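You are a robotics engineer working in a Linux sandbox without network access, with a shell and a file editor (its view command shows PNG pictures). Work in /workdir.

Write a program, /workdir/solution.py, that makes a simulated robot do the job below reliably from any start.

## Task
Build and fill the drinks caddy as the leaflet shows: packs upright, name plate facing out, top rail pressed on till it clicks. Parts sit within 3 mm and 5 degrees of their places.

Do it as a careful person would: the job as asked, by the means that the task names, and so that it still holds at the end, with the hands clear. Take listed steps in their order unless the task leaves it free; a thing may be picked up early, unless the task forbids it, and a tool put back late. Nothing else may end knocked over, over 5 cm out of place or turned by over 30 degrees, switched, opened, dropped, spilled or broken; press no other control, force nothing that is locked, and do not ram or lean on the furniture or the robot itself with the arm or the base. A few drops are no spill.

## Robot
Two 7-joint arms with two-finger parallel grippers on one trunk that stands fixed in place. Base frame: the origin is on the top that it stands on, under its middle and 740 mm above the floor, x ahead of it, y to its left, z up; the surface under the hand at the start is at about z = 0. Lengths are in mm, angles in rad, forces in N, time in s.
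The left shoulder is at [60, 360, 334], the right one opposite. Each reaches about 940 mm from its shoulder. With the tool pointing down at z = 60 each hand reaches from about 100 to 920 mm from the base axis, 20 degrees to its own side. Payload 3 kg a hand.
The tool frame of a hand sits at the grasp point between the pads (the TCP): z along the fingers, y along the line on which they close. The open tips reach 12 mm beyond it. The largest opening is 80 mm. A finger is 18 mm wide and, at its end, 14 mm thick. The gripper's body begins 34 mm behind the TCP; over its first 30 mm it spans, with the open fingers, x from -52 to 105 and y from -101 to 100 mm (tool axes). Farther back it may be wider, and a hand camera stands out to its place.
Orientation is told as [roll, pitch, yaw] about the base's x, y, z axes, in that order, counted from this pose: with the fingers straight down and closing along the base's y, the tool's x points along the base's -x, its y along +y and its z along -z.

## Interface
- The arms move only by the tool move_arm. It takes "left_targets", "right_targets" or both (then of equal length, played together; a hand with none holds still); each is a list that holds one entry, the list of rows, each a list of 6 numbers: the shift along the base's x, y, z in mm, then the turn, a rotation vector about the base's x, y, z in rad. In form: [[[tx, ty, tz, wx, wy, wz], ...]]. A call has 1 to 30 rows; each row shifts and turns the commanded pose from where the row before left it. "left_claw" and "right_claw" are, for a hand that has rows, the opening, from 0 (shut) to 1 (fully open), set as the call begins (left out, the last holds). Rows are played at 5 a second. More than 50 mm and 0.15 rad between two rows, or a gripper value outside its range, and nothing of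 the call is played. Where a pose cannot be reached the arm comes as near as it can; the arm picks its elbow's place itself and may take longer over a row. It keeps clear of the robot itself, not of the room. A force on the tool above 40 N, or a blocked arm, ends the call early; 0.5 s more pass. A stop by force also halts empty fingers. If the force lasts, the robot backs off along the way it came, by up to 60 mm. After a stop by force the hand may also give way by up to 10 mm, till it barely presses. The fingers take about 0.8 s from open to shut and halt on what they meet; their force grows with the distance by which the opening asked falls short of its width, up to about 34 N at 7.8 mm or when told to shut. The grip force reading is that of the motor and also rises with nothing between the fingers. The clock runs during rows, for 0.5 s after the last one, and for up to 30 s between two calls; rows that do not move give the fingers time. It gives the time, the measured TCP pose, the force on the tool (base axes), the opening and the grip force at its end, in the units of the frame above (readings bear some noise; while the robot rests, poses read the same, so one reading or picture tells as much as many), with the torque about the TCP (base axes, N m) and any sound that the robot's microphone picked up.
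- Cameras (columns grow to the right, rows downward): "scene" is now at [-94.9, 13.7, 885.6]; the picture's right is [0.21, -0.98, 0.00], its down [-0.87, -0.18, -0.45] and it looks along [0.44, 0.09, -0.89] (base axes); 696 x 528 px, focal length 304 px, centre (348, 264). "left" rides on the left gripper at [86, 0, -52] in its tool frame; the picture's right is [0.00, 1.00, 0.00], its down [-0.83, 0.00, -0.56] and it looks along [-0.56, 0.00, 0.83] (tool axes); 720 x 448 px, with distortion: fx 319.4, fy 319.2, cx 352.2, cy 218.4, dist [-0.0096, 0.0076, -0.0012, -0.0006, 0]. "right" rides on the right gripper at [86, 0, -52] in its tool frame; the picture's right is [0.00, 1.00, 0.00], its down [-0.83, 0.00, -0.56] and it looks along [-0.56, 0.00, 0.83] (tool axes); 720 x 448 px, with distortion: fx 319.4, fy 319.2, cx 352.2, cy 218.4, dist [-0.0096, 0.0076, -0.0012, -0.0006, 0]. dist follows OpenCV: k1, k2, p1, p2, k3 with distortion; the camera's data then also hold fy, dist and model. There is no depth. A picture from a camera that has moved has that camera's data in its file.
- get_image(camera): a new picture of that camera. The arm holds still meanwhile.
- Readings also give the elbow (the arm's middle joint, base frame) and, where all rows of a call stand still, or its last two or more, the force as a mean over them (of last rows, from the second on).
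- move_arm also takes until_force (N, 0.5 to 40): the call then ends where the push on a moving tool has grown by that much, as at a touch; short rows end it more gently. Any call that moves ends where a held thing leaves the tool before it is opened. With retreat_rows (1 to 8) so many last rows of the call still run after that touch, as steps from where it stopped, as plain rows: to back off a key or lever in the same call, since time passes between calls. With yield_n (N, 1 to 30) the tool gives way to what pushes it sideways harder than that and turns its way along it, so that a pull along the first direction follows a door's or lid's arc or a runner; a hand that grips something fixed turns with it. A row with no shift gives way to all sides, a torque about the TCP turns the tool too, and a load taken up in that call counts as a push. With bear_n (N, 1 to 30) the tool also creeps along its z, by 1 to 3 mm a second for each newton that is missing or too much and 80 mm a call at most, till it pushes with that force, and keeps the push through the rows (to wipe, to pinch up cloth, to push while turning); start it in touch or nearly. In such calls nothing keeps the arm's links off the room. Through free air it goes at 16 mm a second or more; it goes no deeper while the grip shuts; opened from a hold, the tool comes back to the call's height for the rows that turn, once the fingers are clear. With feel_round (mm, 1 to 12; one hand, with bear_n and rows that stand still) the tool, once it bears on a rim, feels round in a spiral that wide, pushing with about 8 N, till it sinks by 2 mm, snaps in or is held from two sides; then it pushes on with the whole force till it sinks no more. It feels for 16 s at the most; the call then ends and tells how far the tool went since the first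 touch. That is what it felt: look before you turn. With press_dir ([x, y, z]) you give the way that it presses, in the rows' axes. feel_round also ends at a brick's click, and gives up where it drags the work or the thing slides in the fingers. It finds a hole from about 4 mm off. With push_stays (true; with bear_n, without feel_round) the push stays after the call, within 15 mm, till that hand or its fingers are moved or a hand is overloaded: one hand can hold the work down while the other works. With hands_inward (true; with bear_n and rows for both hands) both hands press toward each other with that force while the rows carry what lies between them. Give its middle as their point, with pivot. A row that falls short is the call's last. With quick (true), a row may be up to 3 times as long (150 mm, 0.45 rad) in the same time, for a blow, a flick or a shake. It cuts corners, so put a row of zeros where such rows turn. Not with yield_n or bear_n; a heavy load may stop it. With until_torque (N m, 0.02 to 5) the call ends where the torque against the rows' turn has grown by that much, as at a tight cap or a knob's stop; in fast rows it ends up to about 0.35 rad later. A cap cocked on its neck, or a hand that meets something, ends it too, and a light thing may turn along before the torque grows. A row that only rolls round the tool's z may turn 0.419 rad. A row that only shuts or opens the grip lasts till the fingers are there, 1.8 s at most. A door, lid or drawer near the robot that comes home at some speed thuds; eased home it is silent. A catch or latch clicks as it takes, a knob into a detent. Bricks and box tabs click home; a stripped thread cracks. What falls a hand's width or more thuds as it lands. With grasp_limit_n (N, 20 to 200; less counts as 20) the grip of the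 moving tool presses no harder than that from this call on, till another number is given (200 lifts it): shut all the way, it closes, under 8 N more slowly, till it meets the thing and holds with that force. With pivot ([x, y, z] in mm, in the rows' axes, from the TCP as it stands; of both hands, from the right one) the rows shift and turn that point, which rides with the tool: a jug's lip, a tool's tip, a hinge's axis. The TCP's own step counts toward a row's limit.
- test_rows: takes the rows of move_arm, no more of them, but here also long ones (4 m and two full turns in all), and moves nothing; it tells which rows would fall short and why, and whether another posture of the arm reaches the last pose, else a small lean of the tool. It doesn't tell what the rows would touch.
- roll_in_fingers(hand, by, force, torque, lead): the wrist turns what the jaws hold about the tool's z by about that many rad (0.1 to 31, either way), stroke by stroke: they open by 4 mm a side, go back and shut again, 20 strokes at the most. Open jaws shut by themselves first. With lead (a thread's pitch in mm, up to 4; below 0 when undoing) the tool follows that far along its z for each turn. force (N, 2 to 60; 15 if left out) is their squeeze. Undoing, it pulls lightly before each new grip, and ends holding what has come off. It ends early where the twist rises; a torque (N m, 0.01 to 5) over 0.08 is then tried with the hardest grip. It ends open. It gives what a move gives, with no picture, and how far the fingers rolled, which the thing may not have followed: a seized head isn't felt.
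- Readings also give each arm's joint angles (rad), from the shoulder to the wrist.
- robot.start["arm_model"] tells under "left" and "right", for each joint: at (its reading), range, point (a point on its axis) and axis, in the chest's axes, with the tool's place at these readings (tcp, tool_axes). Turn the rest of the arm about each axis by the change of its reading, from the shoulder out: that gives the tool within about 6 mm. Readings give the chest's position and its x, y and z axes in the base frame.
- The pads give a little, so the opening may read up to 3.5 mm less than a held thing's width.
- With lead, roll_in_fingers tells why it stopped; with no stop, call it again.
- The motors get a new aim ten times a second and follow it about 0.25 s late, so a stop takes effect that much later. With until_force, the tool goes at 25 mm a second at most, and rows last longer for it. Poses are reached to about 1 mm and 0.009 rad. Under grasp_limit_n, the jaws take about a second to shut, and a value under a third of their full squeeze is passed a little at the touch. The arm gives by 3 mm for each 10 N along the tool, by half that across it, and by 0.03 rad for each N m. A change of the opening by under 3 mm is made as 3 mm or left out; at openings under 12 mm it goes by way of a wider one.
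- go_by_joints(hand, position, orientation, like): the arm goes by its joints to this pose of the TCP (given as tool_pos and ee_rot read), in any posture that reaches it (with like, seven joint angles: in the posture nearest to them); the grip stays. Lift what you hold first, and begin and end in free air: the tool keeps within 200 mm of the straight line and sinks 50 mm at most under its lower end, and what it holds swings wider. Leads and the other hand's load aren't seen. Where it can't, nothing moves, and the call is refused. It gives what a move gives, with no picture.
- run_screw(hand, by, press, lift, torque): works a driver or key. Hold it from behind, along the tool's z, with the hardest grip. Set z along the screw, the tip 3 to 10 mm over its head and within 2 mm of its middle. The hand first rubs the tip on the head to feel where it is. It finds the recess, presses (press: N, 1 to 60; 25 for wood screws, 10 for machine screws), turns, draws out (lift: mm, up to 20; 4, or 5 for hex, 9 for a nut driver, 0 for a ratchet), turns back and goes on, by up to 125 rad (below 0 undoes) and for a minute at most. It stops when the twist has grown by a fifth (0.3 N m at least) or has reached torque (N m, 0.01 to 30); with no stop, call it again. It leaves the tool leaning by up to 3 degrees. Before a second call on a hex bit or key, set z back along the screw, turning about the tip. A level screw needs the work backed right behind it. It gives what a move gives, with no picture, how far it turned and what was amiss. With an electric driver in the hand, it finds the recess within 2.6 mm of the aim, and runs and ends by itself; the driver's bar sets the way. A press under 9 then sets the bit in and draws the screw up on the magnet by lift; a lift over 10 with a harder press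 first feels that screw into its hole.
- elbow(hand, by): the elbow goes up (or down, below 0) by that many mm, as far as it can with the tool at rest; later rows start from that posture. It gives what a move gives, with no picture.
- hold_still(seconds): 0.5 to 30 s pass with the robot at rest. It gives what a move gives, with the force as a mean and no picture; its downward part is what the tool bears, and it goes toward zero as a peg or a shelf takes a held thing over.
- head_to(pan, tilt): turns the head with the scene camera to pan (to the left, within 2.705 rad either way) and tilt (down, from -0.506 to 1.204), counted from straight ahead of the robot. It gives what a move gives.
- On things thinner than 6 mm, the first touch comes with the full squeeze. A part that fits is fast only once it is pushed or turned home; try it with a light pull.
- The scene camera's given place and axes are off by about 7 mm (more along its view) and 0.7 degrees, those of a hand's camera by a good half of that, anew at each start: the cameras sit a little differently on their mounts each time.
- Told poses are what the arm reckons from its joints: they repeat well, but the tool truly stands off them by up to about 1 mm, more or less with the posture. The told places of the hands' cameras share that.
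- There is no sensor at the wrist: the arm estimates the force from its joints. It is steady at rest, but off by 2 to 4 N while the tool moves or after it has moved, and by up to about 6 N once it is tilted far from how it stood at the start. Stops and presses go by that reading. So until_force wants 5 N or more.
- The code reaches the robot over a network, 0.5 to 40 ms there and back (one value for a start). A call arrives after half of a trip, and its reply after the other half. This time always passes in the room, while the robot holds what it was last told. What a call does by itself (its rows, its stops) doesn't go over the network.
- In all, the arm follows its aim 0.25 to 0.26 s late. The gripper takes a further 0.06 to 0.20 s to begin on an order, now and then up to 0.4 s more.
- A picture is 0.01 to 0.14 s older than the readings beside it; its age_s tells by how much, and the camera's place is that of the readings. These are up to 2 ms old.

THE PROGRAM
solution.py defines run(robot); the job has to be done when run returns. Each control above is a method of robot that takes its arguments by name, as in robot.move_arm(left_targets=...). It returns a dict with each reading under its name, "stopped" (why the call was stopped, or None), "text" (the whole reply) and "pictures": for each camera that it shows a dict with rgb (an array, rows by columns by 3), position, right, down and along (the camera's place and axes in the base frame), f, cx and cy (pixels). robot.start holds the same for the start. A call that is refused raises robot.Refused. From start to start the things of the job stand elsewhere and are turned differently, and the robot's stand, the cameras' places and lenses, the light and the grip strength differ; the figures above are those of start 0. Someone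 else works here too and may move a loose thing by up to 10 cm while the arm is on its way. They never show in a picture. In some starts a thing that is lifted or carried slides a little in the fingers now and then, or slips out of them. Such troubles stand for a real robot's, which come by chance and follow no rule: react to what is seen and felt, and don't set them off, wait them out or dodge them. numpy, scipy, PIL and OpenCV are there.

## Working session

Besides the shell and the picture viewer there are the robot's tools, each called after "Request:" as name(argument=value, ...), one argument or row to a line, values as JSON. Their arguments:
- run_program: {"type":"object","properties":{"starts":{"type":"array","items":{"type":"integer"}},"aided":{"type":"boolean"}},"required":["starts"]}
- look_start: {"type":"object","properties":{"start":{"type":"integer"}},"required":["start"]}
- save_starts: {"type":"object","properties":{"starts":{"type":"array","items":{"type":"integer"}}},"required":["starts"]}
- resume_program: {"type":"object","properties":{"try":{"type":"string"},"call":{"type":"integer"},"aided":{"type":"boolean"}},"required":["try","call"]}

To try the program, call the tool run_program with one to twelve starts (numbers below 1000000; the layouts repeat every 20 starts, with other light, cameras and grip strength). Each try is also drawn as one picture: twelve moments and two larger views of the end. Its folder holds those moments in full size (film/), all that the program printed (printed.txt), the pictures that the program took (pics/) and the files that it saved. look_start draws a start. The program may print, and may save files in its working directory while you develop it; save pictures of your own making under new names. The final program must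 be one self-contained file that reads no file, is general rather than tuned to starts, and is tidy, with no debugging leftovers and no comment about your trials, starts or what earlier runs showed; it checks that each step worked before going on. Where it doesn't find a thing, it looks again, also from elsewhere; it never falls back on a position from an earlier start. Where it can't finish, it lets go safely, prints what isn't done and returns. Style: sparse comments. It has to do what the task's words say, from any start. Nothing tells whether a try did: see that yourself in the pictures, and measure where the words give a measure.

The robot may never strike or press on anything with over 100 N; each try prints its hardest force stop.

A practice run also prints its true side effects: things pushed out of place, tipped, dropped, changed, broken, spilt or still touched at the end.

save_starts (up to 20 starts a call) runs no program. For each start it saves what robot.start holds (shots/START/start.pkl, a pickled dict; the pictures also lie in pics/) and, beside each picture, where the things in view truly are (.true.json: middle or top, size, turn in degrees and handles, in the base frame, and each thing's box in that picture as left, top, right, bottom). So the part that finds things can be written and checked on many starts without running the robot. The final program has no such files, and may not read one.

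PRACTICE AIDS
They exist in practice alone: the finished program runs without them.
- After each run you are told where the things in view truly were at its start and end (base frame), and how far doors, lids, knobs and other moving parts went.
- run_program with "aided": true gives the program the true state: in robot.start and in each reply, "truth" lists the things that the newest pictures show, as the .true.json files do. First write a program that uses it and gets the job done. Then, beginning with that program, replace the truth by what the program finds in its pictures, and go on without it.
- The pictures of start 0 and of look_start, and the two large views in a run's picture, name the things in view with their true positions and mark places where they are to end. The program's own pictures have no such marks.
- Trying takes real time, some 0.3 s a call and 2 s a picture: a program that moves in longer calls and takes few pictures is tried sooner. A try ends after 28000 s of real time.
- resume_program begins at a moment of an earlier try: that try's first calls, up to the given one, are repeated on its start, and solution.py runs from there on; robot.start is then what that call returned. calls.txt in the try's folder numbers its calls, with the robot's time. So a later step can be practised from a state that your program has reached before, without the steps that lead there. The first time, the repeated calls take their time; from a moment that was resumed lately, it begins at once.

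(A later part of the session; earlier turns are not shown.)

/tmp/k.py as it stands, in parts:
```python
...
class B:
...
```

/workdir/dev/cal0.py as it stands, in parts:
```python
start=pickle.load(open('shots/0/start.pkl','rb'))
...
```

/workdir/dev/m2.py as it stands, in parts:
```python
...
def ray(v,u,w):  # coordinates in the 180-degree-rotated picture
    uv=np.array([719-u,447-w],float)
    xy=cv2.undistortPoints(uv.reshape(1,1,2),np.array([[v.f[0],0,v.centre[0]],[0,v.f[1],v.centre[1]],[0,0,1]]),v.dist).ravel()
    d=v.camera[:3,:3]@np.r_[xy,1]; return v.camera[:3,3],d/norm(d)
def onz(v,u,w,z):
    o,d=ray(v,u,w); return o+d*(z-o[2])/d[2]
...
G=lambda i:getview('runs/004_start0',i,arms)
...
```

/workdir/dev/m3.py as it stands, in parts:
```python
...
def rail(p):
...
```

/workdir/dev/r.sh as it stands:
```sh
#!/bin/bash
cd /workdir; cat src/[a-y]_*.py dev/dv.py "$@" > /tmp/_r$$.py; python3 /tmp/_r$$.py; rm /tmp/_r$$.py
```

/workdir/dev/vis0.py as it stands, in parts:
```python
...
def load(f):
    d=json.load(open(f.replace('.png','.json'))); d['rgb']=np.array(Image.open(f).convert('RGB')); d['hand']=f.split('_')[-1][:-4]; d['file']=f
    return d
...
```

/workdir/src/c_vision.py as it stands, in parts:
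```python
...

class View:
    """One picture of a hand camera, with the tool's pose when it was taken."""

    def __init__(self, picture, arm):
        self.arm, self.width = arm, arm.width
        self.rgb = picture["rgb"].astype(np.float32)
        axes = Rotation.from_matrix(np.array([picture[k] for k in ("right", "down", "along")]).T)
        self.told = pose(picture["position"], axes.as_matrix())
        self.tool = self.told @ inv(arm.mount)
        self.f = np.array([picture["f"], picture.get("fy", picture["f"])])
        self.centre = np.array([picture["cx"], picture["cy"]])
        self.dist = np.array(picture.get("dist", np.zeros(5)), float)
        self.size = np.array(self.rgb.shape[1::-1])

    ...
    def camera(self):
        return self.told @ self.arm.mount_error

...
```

View /workdir/v/a.png

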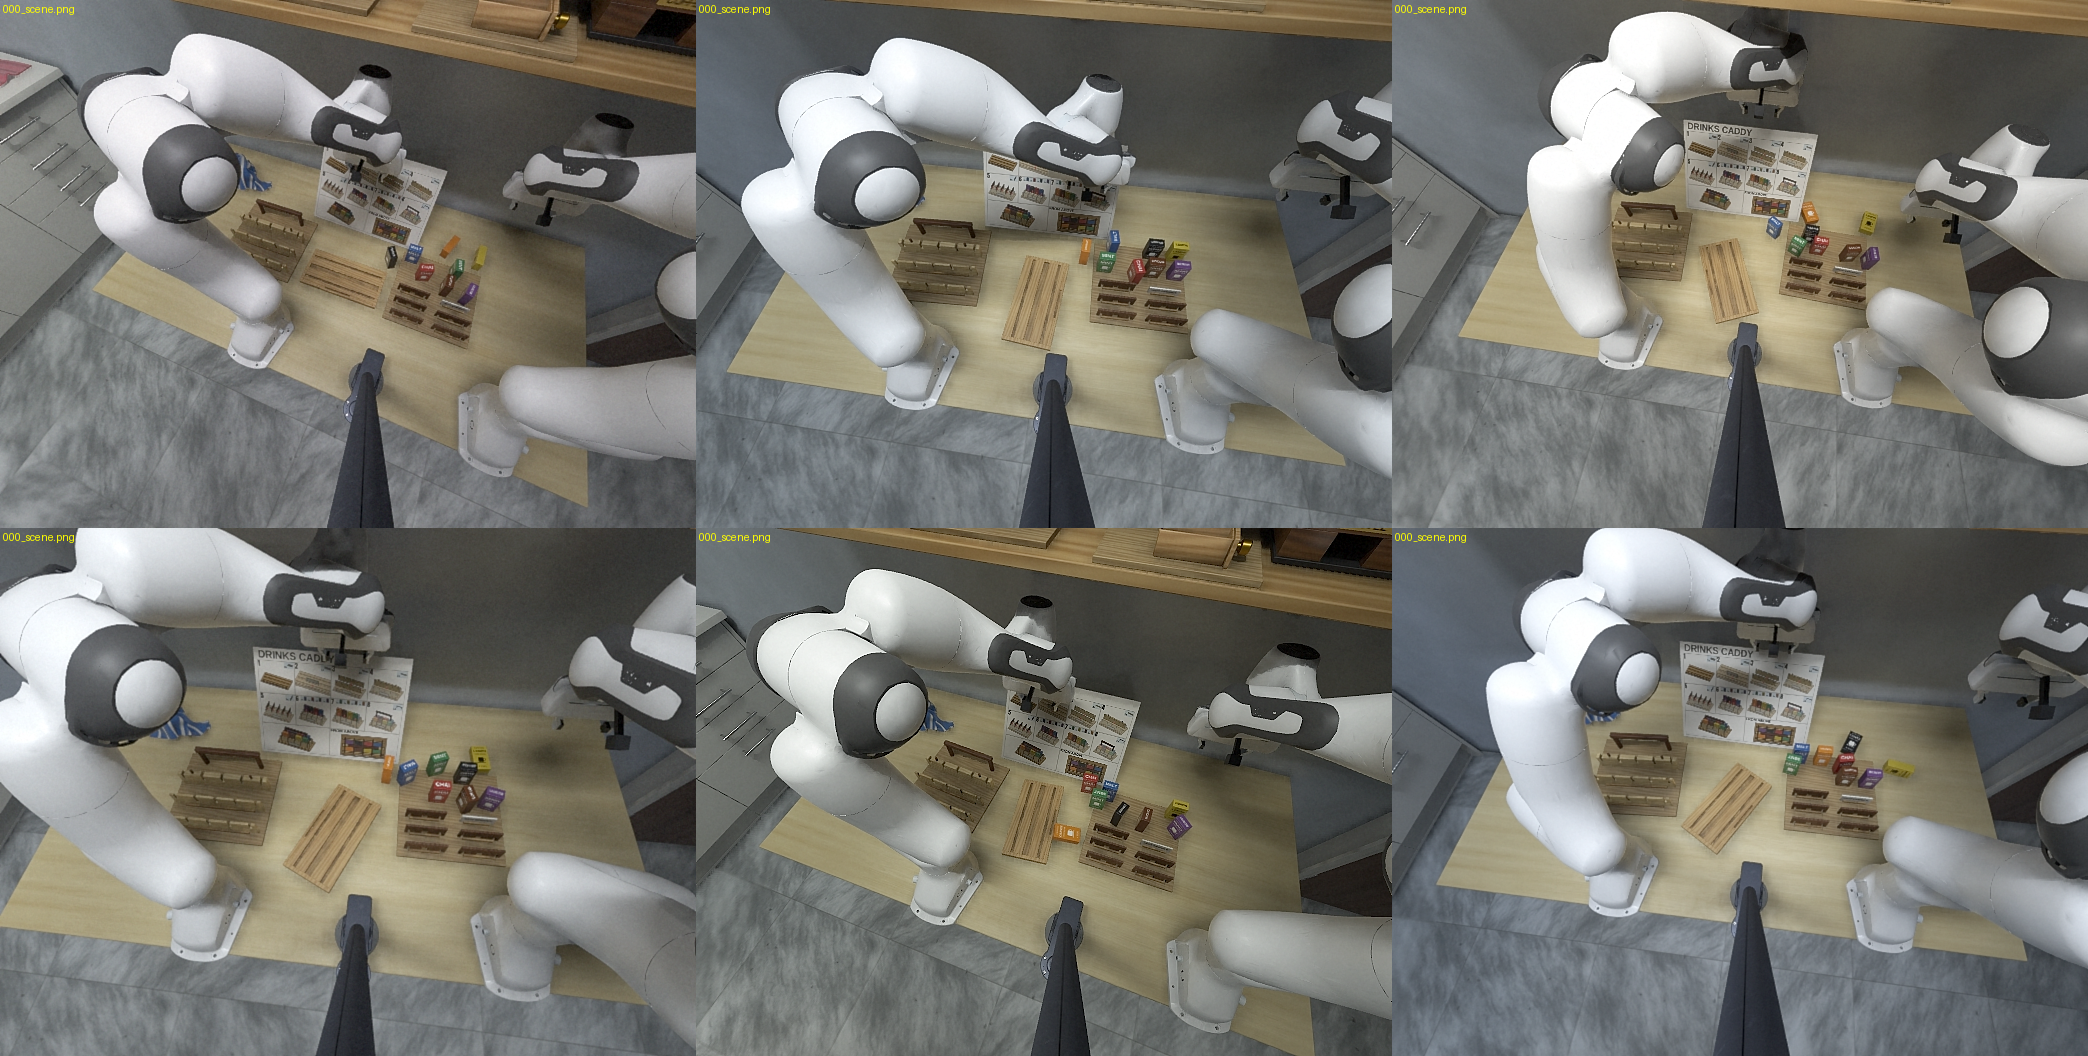

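View /workdir/v/b.png

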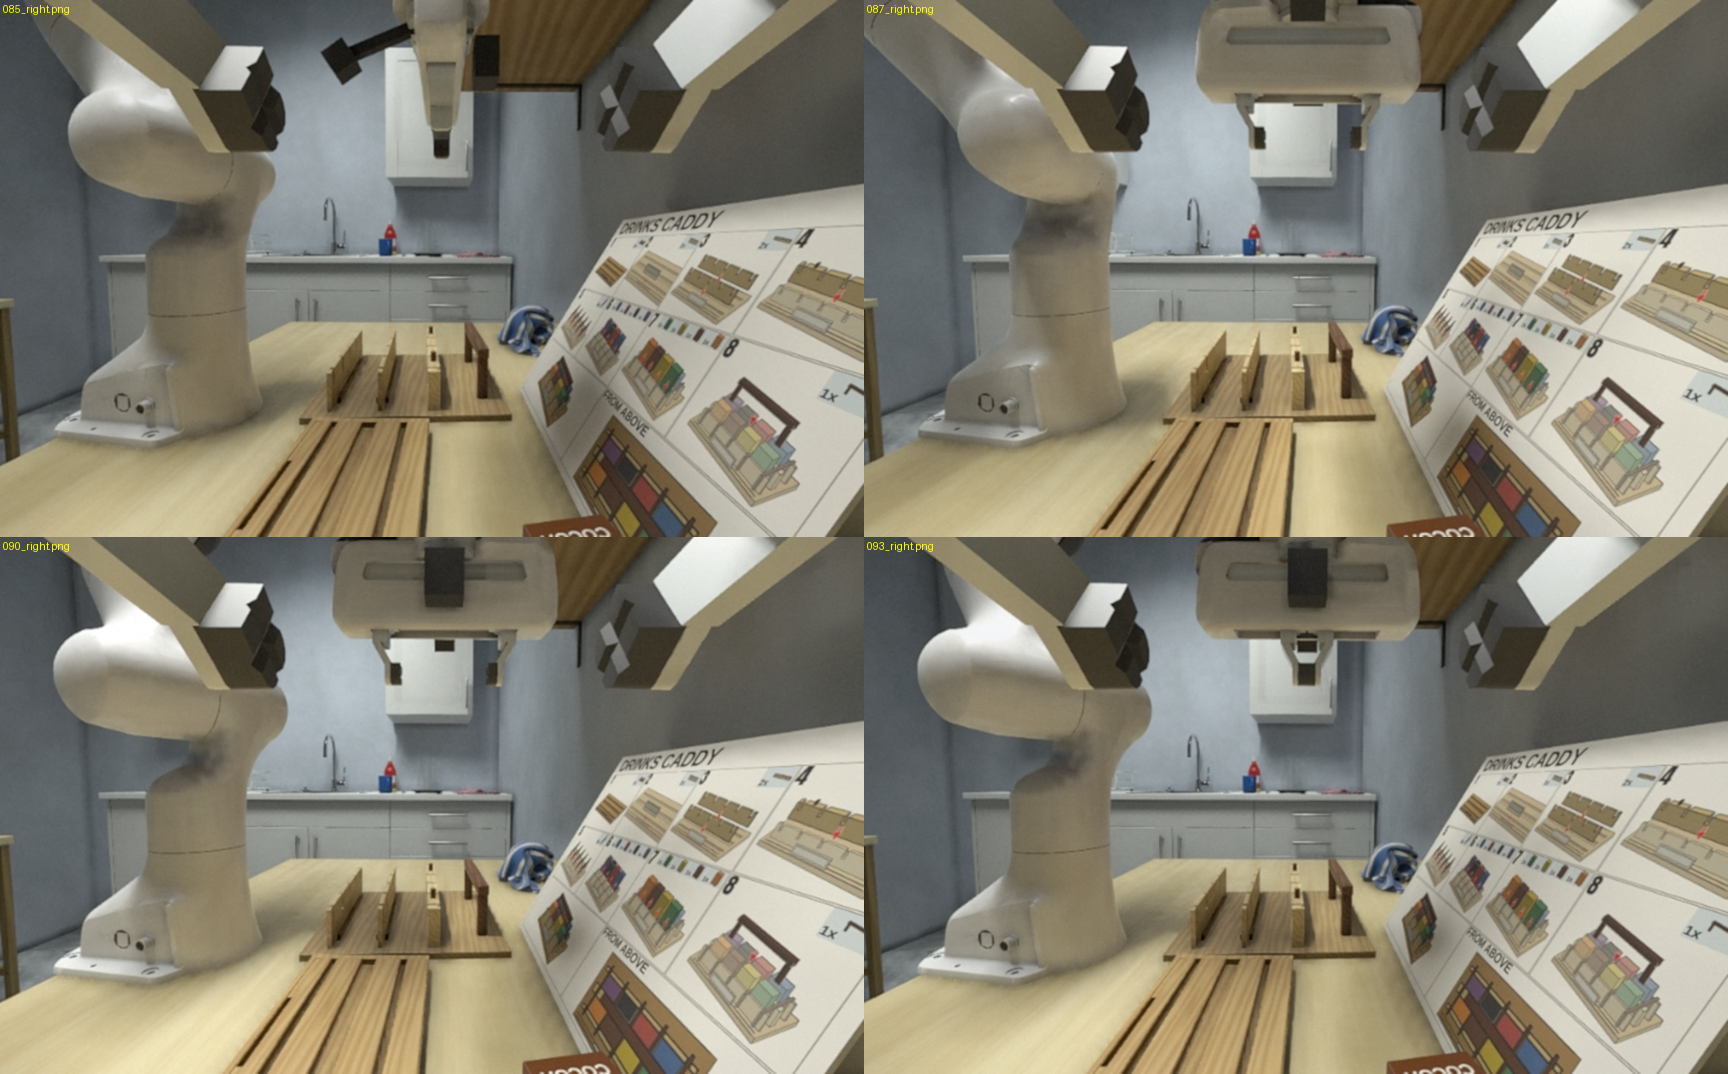

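```bash
cd /workdir && sed -n '1,11p' dev/m2.py > dev/m4.py && cat >> dev/m4.py <<'E'
def onk(v,u,w,k,val):
    o,d=ray(v,u,w); return o+d*(val-o[k])/d[k]
v=G(85); s=1.2
print(v.camera[:3,3])
print('leaflet top',onk(v,621/s,220/s,1,440),'bottom',onk(v,522/s,383/s,1,440), 'top other',onk(v,860/s,186/s,2,onk(v,621/s,220/s,1,440)[2]))
v8=G(8); print('table back',onz(v8,(1200-936)/1.3,69/1.3,0),onz(v8,(1400-936)/1.3,69/1.3,0))
xw=onz(v8,(1400-936)/1.3,69/1.3,0)[0]
for dx in (0,20,50):
  p=onk(v,582/s,90/s,0,xw+dx); print('shelf back corner',p, 'front', onk(v,462/s,90/s,1,p[1]))
v=G(93)
print('hand',[np.round(onk(v,(x-864)/s,(y-537)/s,1,250),0) for x,y in ((1197,600),(1418,600),(1307,684))])
for i in (2,5,6,18,1,13):
    st=pickle.load(open(f'shots/{i}/start.pkl','rb')); print(i,st['pictures']['scene']['position'])
E
dev/r.sh dev/cal0.py dev/m4.py | tail -n +9; cat runs/004_start0/calls.txt | sed -n 80,99p | cut -c1-200
```

```text
[ 381.965 -137.625  225.777]
leaflet top [648.856 440.    263.93 ] bottom [505.374 440.     13.855] top other [646.503 110.491 263.93 ]
table back [746.857 686.807  -0.   ] [743.808 494.346  -0.   ]
shelf back corner [743.808 889.6   628.911] front [432.45  889.6   628.845]
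shelf back corner [763.808 946.378 651.193] front [435.241 946.378 651.123]
shelf back corner [ 793.808 1031.544  684.617] front [ 439.426 1031.544  684.541]
hand [array([275., 250., 404.]), array([491., 250., 404.]), array([383., 250., 323.])]
2 [-92.4   9.4 887.1]
5 [-97.8   9.1 882.6]
6 [-93.1   7.4 886.3]
18 [-96.2   7.4 883.7]
1 [-96.8  26.1 887.3]
13 [-91.7  22.1 890.5]
80 88.2 s get_image
81 88.2 s get_image
82 91.4 s move_arm
83 91.4 s get_image
84 92.8 s head_to
85 92.8 s get_image
86 92.8 s test_rows
87 92.8 s test_rows
```

```bash
cd /workdir && cat > src/a_geom.py <<'E'
"""Builds and fills the drinks caddy: name plate, walls, dividers, packs, top rail."""
import itertools

import cv2
import numpy as np
from scipy.optimize import linear_sum_assignment
from scipy.spatial.transform import Rotation

PI = np.pi
EX, EY, EZ = np.eye(3)
CORNERS = np.array(list(itertools.product((-1.0, 1.0), repeat=3)))


class Trouble(Exception):
    """A step did not work."""


# ---------------------------------------------------------------- geometry

def rot(vector):
    return cv2.Rodrigues(np.asarray(vector, float))[0]


def rotvec(matrix):
    return Rotation.from_matrix(matrix).as_rotvec()


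def pose(p=(0, 0, 0), R=np.eye(3)):
    T = np.eye(4)
    T[:3, :3], T[:3, 3] = R, p
    return T


def flat(x, y, z, yaw=0.0):
    return pose((x, y, z), rot(EZ * yaw))


def inv(T):
    return pose(-T[:3, :3].T @ T[:3, 3], T[:3, :3].T)


def apply(T, points):
    return np.asarray(points) @ T[:3, :3].T + T[:3, 3]


def shifted(T, by):
    return pose(T[:3, 3] + by, T[:3, :3])


def nudged(T, twist):
    """T shifted and turned about its own origin, in outer axes."""
    return pose(T[:3, 3] + twist[:3], rot(twist[3:]) @ T[:3, :3])


def gap(A, B):
    """The twist that takes A to B."""
    return np.r_[B[:3, 3] - A[:3, 3], rotvec(B[:3, :3] @ A[:3, :3].T)]


def line(A, B, step=45.0, turn=0.13):
    """Evenly spaced poses after A, up to B."""
    twist = gap(A, B)
    count = max(1, int(np.ceil(max(norm(twist[:3]) / step, norm(twist[3:]) / turn))))
    return [nudged(A, twist * (k + 1) / count) for k in range(count)]


def yaw_of(T):
    return np.arctan2(T[1, 0], T[0, 0])


def wrap(angle):
    return (angle + PI) % (2 * PI) - PI


def norm(v):
    return np.linalg.norm(v, axis=-1)


def around(middle, half):
    return middle - half, middle + half


def box(x, y, z):
    return np.array([x, y, z], float).T


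def hidden(eye, points, boxes):
    """Whether a box lies between the eye and each point."""
    ray = (points - eye)[:, None, :]
    ray = np.where(np.abs(ray) < 1e-9, 1e-9, ray)
    a, b = (boxes[:, 0] - eye) / ray, (boxes[:, 1] - eye) / ray
    enter, leave = np.minimum(a, b).max(-1), np.maximum(a, b).min(-1)
    return ((enter < leave) & (leave > 0) & (enter < 1)).any(-1)


def solids(boxes, poses):
    """The boxes at each pose, as rows of middle, half sizes and axes."""
    poses = np.reshape(poses, (-1, 4, 4))
    middle = boxes.mean(1) @ poses[:, :3, :3].transpose(0, 2, 1) + poses[:, None, :3, 3]
    half = np.tile((boxes[:, 1] - boxes[:, 0]) / 2, (len(poses), 1))
    return np.c_[middle.reshape(-1, 3), half, np.repeat(poses[:, :3, :3].reshape(-1, 9), len(boxes), 0)]


def separation(first, second, cap=60.0):
    """The least gap between two sets of solids (below 0: overlap), or cap if it is wider."""
    axes = second[:, 6:].reshape(-1, 3, 3)
    local = np.einsum("abi,bij->abj", first[:, None, :3] - second[:, :3], axes)
    i, j = np.nonzero((np.abs(local) - second[:, 3:6]).max(-1) - norm(first[:, None, 3:6]) < cap)
    a, b = first[i], second[j]
    back = a[:, 6:].reshape(-1, 3, 3).transpose(0, 2, 1)
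    C = back @ axes[j]
    t = back @ (b[:, :3] - a[:, :3])[..., None]
    A, ha, hb = np.abs(C), a[:, 3:6, None], b[:, None, 3:6]
    p, q = [1, 2, 0], [2, 0, 1]
    faces = np.maximum(np.abs(t[..., 0]) - ha[..., 0] - (A * hb).sum(2),
                       np.abs((C * t).sum(1)) - hb[:, 0] - (A * ha).sum(1))
    crossed = (np.abs(t[:, q] * C[:, p] - t[:, p] * C[:, q]) - ha[:, p] * A[:, q] - ha[:, q] * A[:, p]
               - hb[..., p] * A[..., q] - hb[..., q] * A[..., p])
    crossed = np.where(A < 0.999, crossed / np.sqrt(np.maximum(1 - C ** 2, 1e-6)), -np.inf)
    return np.maximum(faces.max(1), crossed.max((1, 2))).min(initial=cap)


class Shape:
    """Solid boxes and the edges that show in a picture, in a part's own axes."""

    def __init__(self, boxes):
        self.boxes = np.array(boxes, float)
        self.lo, self.hi = self.boxes[:, 0].min(0), self.boxes[:, 1].max(0)
        self.edges, self.posts = np.zeros((0, 13)), []

    def edge(self, a, b, face, other, bright=0):
        """An edge between two faces; bright is 1 where `face` is the brighter side, -1 where darker."""
        a, b = np.array(a, float), np.array(b, float)
        cuts = np.linspace(a, b, int(np.ceil(norm(b - a) / 12)) + 1)
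        rows = [np.r_[p, q, face, other, bright] for p, q in zip(cuts, cuts[1:])]
        self.edges = np.vstack([self.edges, rows])

    def rim(self, x, y, z, up=1, hole=False, bright=0, trim=0.8):
        """The four edges round a level rectangle."""
        out = -1 if hole else 1
        for i, s in enumerate((-out, out)):
            self.edge((x[0] + trim, y[i], z), (x[1] - trim, y[i], z), up * EZ, s * EY, bright)
            self.edge((x[i], y[0] + trim, z), (x[i], y[1] - trim, z), up * EZ, s * EX, bright)

    def uprights(self, x, y, z, notch=False):
        for (i, sx), (j, sy) in itertools.product(enumerate((-1, 1)), repeat=2):
            self.edge((x[i], y[j], z[0]), (x[i], y[j], z[1]), sy * EY, (-sx if notch else sx) * EX)

    def outline(self, eye):
        """The edges, and the flanks of the dark round posts as seen from eye."""
        rows = [self.edges]
        for x, radius, z0, z1 in self.posts:
            toward = np.r_[eye[0] - x, eye[1], 0]
            near = min(radius / norm(toward), 0.9)
            toward /= norm(toward)
            cuts = np.linspace(z0, z1, int((z1 - z0) / 12) + 2)
            for side in (-1, 1):
                out = toward * near + side * np.cross(EZ, toward) * np.sqrt(1 - near ** 2)
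                p = x * EX + radius * out
                rows.append([np.r_[p + a * EZ, p + b * EZ, toward, out, -1] for a, b in zip(cuts, cuts[1:])])
        return np.vstack(rows)
E
cat > src/b_parts.py <<'E'


# ---------------------------------------------------------------- parts (mm; x along the part, z up from its foot)

TRAY_TOP, BASE_TOP, GROOVE_FLOOR, WALL_TOP = 10.0, 18.0, 10.0, 64.0
SIDE_Y, PLATE_Y, ROW_Y = 41.0, -61.0, 23.0
NOTCH_X = (-112.0, -56.0, 0.0, 56.0, 112.0)
CELL_X = (-84.0, -28.0, 28.0, 84.0)
PEG_X, PEG_HEIGHT, NOTCH_DEPTH, NOTCH_HALF = 84.0, 14.0, 23.2, 3.6
BACK_ROW = ("berry", "coffee", "chai", "malt")
FRONT_ROW = ("orange", "cocoa", "lemon", "mint")


def base_shape():
    slots = [(around(0, 127.75), around(y, half)) for y, half in ((-SIDE_Y, 3.75), (0, 8.75), (SIDE_Y, 3.75))]
    slots.append((around(0, 45.5), around(PLATE_Y, 2.65)))
    shape = Shape([box((-138, 138), (-70, 70), (0, BASE_TOP))])
    shape.rim((-138, 138), (-70, 70), BASE_TOP)
    for x, y in slots:
        shape.rim(x, y, BASE_TOP, hole=True, bright=1)
    return shape


def block_shape(length, thickness, height):
    x, y = around(0, length / 2), around(0, thickness / 2)
    shape = Shape([box(x, y, (0, height))])
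    shape.rim(x, y, height)
    shape.rim(x, y, 0, up=-1)
    shape.uprights(x, y, (1, height - 1))
    return shape


def wall_shape(thickness, pegs=()):
    y, top = around(0, thickness / 2), WALL_TOP - GROOVE_FLOOR
    floor = top - NOTCH_DEPTH
    ends = [-127] + [x + s * NOTCH_HALF for x in NOTCH_X for s in (-1, 1)] + [127]
    teeth = list(zip(ends[::2], ends[1::2]))
    shape = Shape([box((-127, 127), y, (0, floor))] + [box(x, y, (floor, top)) for x in teeth]
                  + [box(around(x, 4), (-4, 4), (top, top + PEG_HEIGHT)) for x in pegs])
    for x in teeth:
        shape.rim((x[0] + 0.6, x[1] - 0.6), y, top)
    for x in NOTCH_X:
        shape.uprights(around(x, NOTCH_HALF), y, (floor + 1, top - 2), notch=True)
        for side in y:
            shape.edge((x - 3, side, floor), (x + 3, side, floor), EZ, np.sign(side) * EY)
    shape.uprights((-127, 127), y, (9, top - 2))
    shape.posts = [(x, 3.95, top + 2, top + PEG_HEIGHT - 2) for x in pegs]
    return shape


def divider_shape():
    y, top = (-3, 3), WALL_TOP - BASE_TOP
    notches = [around(-SIDE_Y, NOTCH_HALF), around(0, 5 + NOTCH_HALF), around(SIDE_Y, NOTCH_HALF)]
    ends = [-53, *np.ravel(notches), 53]
    shape = Shape([box((-53, 53), y, (NOTCH_DEPTH, top))]
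                  + [box(x, y, (0, NOTCH_DEPTH)) for x in zip(ends[::2], ends[1::2])])
    shape.rim((-53, 53), y, top)
    shape.uprights((-53, 53), y, (1, top - 1))
    for x in notches:
        shape.uprights(x, y, (10, NOTCH_DEPTH - 1), notch=True)
        for side in y:
            shape.edge((x[0] + 1, side, NOTCH_DEPTH), (x[1] - 1, side, NOTCH_DEPTH), -EZ, np.sign(side) * EY)
    return shape


def rail_shape():
    x, y, z = around(0, 93.4), around(0, 7.6), (58.0, 72.4)
    shape = Shape([box(x, y, z)] + [box(around(s * PEG_X, 6), (-6, 6), (0, z[0])) for s in (-1, 1)])
    shape.rim(x, y, z[1], trim=2)
    shape.rim(x, y, z[0], up=-1, trim=2)
    shape.uprights(x, y, (z[0] + 2, z[1] - 2))
    for s in (-1, 1):
        shape.posts.append((s * PEG_X, 7.9, 3, z[0] - 3))
        for angle in np.arange(8) * PI / 4:
            out = rot(EZ * angle) @ EX
            middle, half = s * PEG_X * EX + 7.7 * out, 2.2 * np.cross(EZ, out)
            shape.edge(middle - half, middle + half, -EZ, out)
    return shape


BASE, SIDE, MIDDLE = base_shape(), wall_shape(6), wall_shape(16, (-PEG_X, PEG_X))
DIVIDER, RAIL = divider_shape(), rail_shape()
PLATE, PACK, LEAFLET = block_shape(90, 4, 34), block_shape(46, 26, 82), block_shape(420, 4, 300)
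LEAFLET_LEAN, LEAFLET_X = np.radians(30), 503.0

# The hand in the tool's axes: palm, body, camera, the box opposite it, wrist.
HAND = np.array([box((-20, 20), (-101, 101), (-58, -34)), box((-31, 31), (-103, 103), (-105, -58)),
                 box((20, 106), (-18, 18), (-95, -36)), box((-53, -20), (-20, 20), (-90, -34)),
                 box((-52, 52), (-52, 52), (-165, -105)), box((-70, 70), (-70, 70), (-290, -165))])

# The room: table with its trays, back wall, shelf, the robot's two columns and its camera mast.
ROOM = np.array([box((-200, 900), (-1200, 1200), (-100, TRAY_TOP)), box((738, 900), (-1200, 1200), (0, 900)),
                 box((425, 900), (-1200, 1200), (640, 900)), box((-100, 60), (-60, 60), (0, 900)),
                 box((-100, 118), (305, 415), (0, 400)), box((-100, 118), (-415, -305), (0, 400))])


def finger_boxes(width):
    """Both fingers in the tool's axes, as stacked boxes."""
    steps = ((12, 2, 0, 15), (2, -7, 0, 18), (-7, -20, 7, 23), (-20, -40, 10, 27))
    return np.array([box((-10, 10), sorted((s * (width / 2 + inner), s * (width / 2 + outer))), (z1, z0))
                     for s in (-1, 1) for z0, z1, inner, outer in steps])


class Thing:
    def __init__(self, name, shape, T):
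        self.name, self.shape, self.T = name, shape, T
E
cat > src/e_arm.py <<'E'


# ---------------------------------------------------------------- arms

DOWN = np.diag([-1.0, 1.0, -1.0])
STILL = [0.0] * 6


def pointing(yaw, tilt=0.0):
    """Tool axes; a tilt above 0 leans the wrist away from the camera's side."""
    return rot(EZ * yaw) @ rot(EY * tilt) @ DOWN


class Arm:
    def __init__(self, robot, side):
        self.robot, self.side = robot, side
        start, model = robot.start, robot.start["arm_model"][side]
        chest = pose(start["chest position"], np.array(start["chest axes"]).T)
        self.zero, self.limits = np.array(model["at"]), np.array(model["range"])
        self.points, self.axes = apply(chest, model["point"]), np.array(model["axis"]) @ chest[:3, :3].T
        self.axes /= norm(self.axes)[:, None]
        self.zero_tool = chest @ pose(model["tcp"], np.array(model["tool_axes"]).T)
        self.shoulder = self.points[0]
        self.read(start)
        self.aim = self.T
        self.mount = inv(self.T) @ camera_pose(start["pictures"][side])
        self.mount_error, self.doubt = np.eye(4), 6.0
        self.held = self.grasp = None

    def read(self, reply):
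        side = self.side
        self.T = pose(reply[side + "_tool_pos"], Rotation.from_euler("xyz", reply[side + "_ee_rot"]).as_matrix() @ DOWN)
        self.q, self.width = np.array(reply[side + "_joint angles"]), reply[side + "_width"]
        self.force, self.stopped, self.text = np.array(reply[side + "_force"]), reply["stopped"], reply["text"]

    def forward(self, q):
        """Tool poses, and each joint's point and axis, for rows of joint angles."""
        R, t = np.tile(np.eye(3), (len(q), 1, 1)), np.zeros((len(q), 3))
        points, axes = np.empty((2, len(q), 7, 3))
        for i in range(7):
            points[:, i], axes[:, i] = R @ self.points[i] + t, R @ self.axes[i]
            R = R @ Rotation.from_rotvec(np.outer(q[:, i] - self.zero[i], self.axes[i])).as_matrix()
            t = points[:, i] - R @ self.points[i]
        T = np.tile(np.eye(4), (len(q), 1, 1))
        T[:, :3, :3], T[:, :3, 3] = R, t
        return T @ self.zero_tool, points, axes

    def postures(self, targets):
        """Joint angles with the elbow straight up for each tool pose, and how awkward each is (over 10: out of reach)."""
        targets = np.reshape(targets, (-1, 4, 4))
        wrist = targets[:, :3, 3] - 210 * targets[:, :3, 2] - self.shoulder
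        q = np.tile([0.0, 0.35, 0.0, 2.0, 0.0, 0.8, 0.0], (len(targets), 1))
        q[:, 0] = np.arctan2(wrist[:, 1], wrist[:, 0]) * self.axes[0, 2]
        turn = self.forward(q)[0][:, :3, :3].transpose(0, 2, 1) @ targets[:, :3, :3]
        q[:, 6] = np.arctan2(turn[:, 1, 0] - turn[:, 0, 1], turn[:, 0, 0] + turn[:, 1, 1])
        q[:, 6] *= np.sign(self.axes[6] @ self.zero_tool[:3, 2])
        for _ in range(25):
            T, points, axes = self.forward(q)
            error = np.c_[(targets[:, :3, 3] - T[:, :3, 3]) / 300,
                          rotvec(targets[:, :3, :3] @ T[:, :3, :3].transpose(0, 2, 1))]
            J = np.concatenate([np.cross(axes, T[:, None, :3, 3] - points) / 300, axes], 2)
            J[:, 2] = 0
            step = (J @ np.linalg.solve(J.transpose(0, 2, 1) @ J + 1e-3 * np.eye(6), error[..., None]))[..., 0]
            q += step / np.maximum(1, np.abs(step).max(1, keepdims=True) / 0.35)
            if np.abs(step).max() < 1e-5:
                break
        middle = self.limits.mean(1)
        q = middle + wrap(q - middle)
        slack = np.c_[q - self.limits[:, 0], self.limits[:, 1] - q, (q[:, 3] - 0.55) / 2,
                      norm(np.cross(axes[:, 4], axes[:, 6])) - 0.05]
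        cost = (np.maximum(1 - slack / 0.45, 0) ** 2).sum(1) * 4 + 0.2 * q[:, 4] ** 2
        return q, np.where((slack.min(1) < 0.05) | (norm(error) > 2e-3), 100, cost)

    def rows(self, rows, opening=None, **options):
        """Plays rows of shifts and turns; tells whether something stopped them."""
        if opening is not None:
            options[self.side + "_claw"] = float(np.clip(opening / 80, 0, 1))
        for first in range(0, len(rows), 30):
            part = [[float(value) for value in row] for row in rows[first:first + 30]]
            self.read(self.robot.move_arm(**{self.side + "_targets": [part]}, **options))
            for row in part:
                self.aim = nudged(self.aim, np.array(row))
            if self.stopped:
                self.aim = self.T
                return True
        return False

    def follow(self, poses, opening=None, rest=0, **options):
        rows = [gap(a, b) for a, b in zip([self.aim, *poses], poses)]
        return self.rows(rows + [STILL] * rest, opening, **options)

    def shift(self, by, step=45.0, opening=None, rest=0, **options):
        return self.follow(line(self.aim, shifted(self.aim, by), step), opening, rest, **options)

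    def arrived(self, T):
        error = gap(self.T, T)
        return norm(error[:3]) < 5 and norm(error[3:]) < 0.04

    def sweep(self, poses):
        """Rows' poses through the given ones, along the paths that turning the joints evenly gives."""
        q, cost = self.postures(poses)
        if cost[1:].max() > 10:
            return None
        if cost[0] > 10:
            q[0] = self.q
        reached, path = self.forward(q)[0], []
        for k in range(1, len(q)):
            share = np.linspace(0, 1, 41)
            dense = self.forward(q[k - 1] + np.outer(share, q[k] - q[k - 1]))[0]
            steps = np.maximum(norm(np.diff(dense[:, :3, 3], axis=0)) / 44,
                               norm(rotvec(dense[1:, :3, :3] @ dense[:-1, :3, :3].transpose(0, 2, 1))) / 0.135)
            length = np.r_[0, np.cumsum(steps)]
            share = np.interp(np.linspace(0, length[-1], int(length[-1]) + 2)[1:], length, share)
            share[-1] = 1
            before, after = gap(reached[k - 1], poses[k - 1]), gap(reached[k], poses[k])
            way = self.forward(q[k - 1] + np.outer(share, q[k] - q[k - 1]))[0]
            path += [nudged(T, before + s * (after - before)) for T, s in zip(way, share)]
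        return [T for a, b in zip([poses[0], *path], path) for T in line(a, b, 49, 0.148)]

    def viewpoint(self, at, distance, yaw, tilt):
        """The tool pose that aims the camera at a point."""
        R = pointing(yaw, tilt)
        return pose(np.asarray(at, float) - R @ (distance * self.mount[:3, 2] + self.mount[:3, 3]), R)

    def look(self):
        return View(self.robot.get_image(camera=self.side)["pictures"][self.side], self)
E
python3 - <<'E'
s=open('/workdir/src/c_vision.py').read()
s=s.replace('''class View:
''','''def camera_pose(picture):
    axes = np.array([picture[k] for k in ("right", "down", "along")]).T
    return pose(picture["position"], Rotation.from_matrix(axes).as_matrix())


class View:
''').replace('''        axes = Rotation.from_matrix(np.array([picture[k] for k in ("right", "down", "along")]).T)
        self.told = pose(picture["position"], axes.as_matrix())
''','''        self.told = camera_pose(picture)
''')
open('/workdir/src/c_vision.py','w').write(s)
E
cat > dev/k1.py <<'E'
class FR:
    def __init__(s,n): s.start=pickle.load(open(f'shots/{n}/start.pkl','rb'))
r=FR(0)
for h in ('left','right'):
    a=Arm(r,h); print(a.q, a.postures([a.T]))
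a=Arm(r,'right')
t=time.time()
for rad in (250,280,310,340,400,500,600,700,750,780,810,840):
    out=[]
    for z,tilt in ((56,0),(120,0),(220,0),(56,.4),(56,-.4),(120,-.4)):
        q,c=a.postures([pose((60+rad,-360,z),pointing(0,tilt))]); out.append('%6.2f'%c[0])
    print(rad,*out,a.postures([pose((60+rad,-360,56),pointing(0,0))])[0])
print(time.time()-t)
p=a.sweep([a.T,pose((300,200,200),pointing(2.5,0))]); print(len(p)); print(np.array([np.r_[T[:3,3],yaw_of(T),T[2,2]] for T in p])[::2])
rng=np.random.default_rng(0)
from scipy.optimize import minimize
for k in range(5):
    A=pose(rng.normal(size=3)*30,rot(rng.normal(size=3))); B=pose(rng.normal(size=3)*30,rot(rng.normal(size=3)))
    b1=np.array([box((-10,30),(0,5),(-7,9))]); b2=np.array([box((-4,3),(-20,5),(2,19))])
    f=lambda x:norm(apply(A,x[:3])-apply(B,x[3:]))
    print(separation(solids(b1,A),solids(b2,B),500),minimize(f,np.r_[b1[0].mean(0),b2[0].mean(0)],bounds=list(b1[0].T)+list(b2[0].T)).fun)
E
dev/r.sh dev/k1.py
```

```text
[ 0.154  0.082  0.073  2.208 -0.009  0.852  0.236] (array([[0.227, 0.083, 0.   , 2.208, 0.   , 0.851, 0.229]]), array([0.]))
[ 0.272 -0.073  0.096  2.379  0.009  0.834  0.361] (array([[ 0.368, -0.072,  0.   ,  2.378,  0.   ,  0.835,  0.367]]), array([0.]))
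250 100.00 100.00 100.00   2.02 100.00 100.00 [[-0.001  0.016  0.     3.147 -0.001 -0.022  0.001]]
280 100.00 100.00 100.00   1.03 100.00 100.00 [[-0.     0.057  0.     3.061  0.001  0.024 -0.001]]
310 100.00 100.00   2.62   0.37 100.00 100.00 [[-0.     0.099  0.     2.974  0.     0.069 -0.   ]]
340   4.73   2.59   1.53   0.03 100.00 100.00 [[-0.     0.142  0.     2.886  0.     0.113  0.   ]]
400   2.03   0.65   0.20   0.00   4.08   3.96 [[-0.     0.234  0.     2.704  0.     0.204  0.   ]]
500   0.43   0.00   0.00   0.00   1.45   2.89 [[-0.     0.4    0.     2.381 -0.     0.361  0.   ]]
600   0.00   0.00   0.00   0.00 100.00 100.00 [[-0.     0.59   0.     2.014 -0.     0.537  0.   ]]
700   0.00   0.00   0.00   1.40   2.95   1.67 [[-0.     0.83   0.     1.558 -0.     0.754  0.   ]]
750   0.20   0.15   0.24 100.00   1.46   0.71 [[-0.     0.994  0.     1.248 -0.     0.899  0.   ]]
780   1.06   0.90   1.20 100.00   0.75   0.29 [[-0.     1.134  0.     0.986 -0.     1.022  0.   ]]
810 100.00 100.00 100.00 100.00   0.36   0.09 [[-0.     1.456  0.     0.39  -0.     1.293  0.   ]]
840 100.00 100.00 100.00 100.00   0.78   0.51 [[-0.     1.53   0.     0.25  -0.     1.351  0.   ]]
0.3669407367706299
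19
[[ 513.482 -162.543  250.355   -3.008   -1.   ]
 [ 507.266 -118.792  247.023   -2.745   -1.   ]
 [ 496.699  -74.822  243.105   -2.482   -1.   ]
 [ 481.696  -31.083  238.609   -2.219   -1.   ]
 [ 462.216   11.956  233.542   -1.956   -1.   ]
 [ 438.274   53.82   227.913   -1.693   -1.   ]
 [ 409.935   94.028  221.733   -1.43    -1.   ]
 [ 377.318  132.103  215.013   -1.167   -1.   ]
 [ 340.598  167.578  207.764   -0.905   -1.   ]
 [ 300.     200.     200.      -0.642   -1.   ]]
31.725232333133548 32.015569428744705
47.39723459304336 52.529945102548474
43.85769273396829 44.533637688160326
58.23355424387479 60.060927023412916
85.15388808446265 85.53520627041613
```

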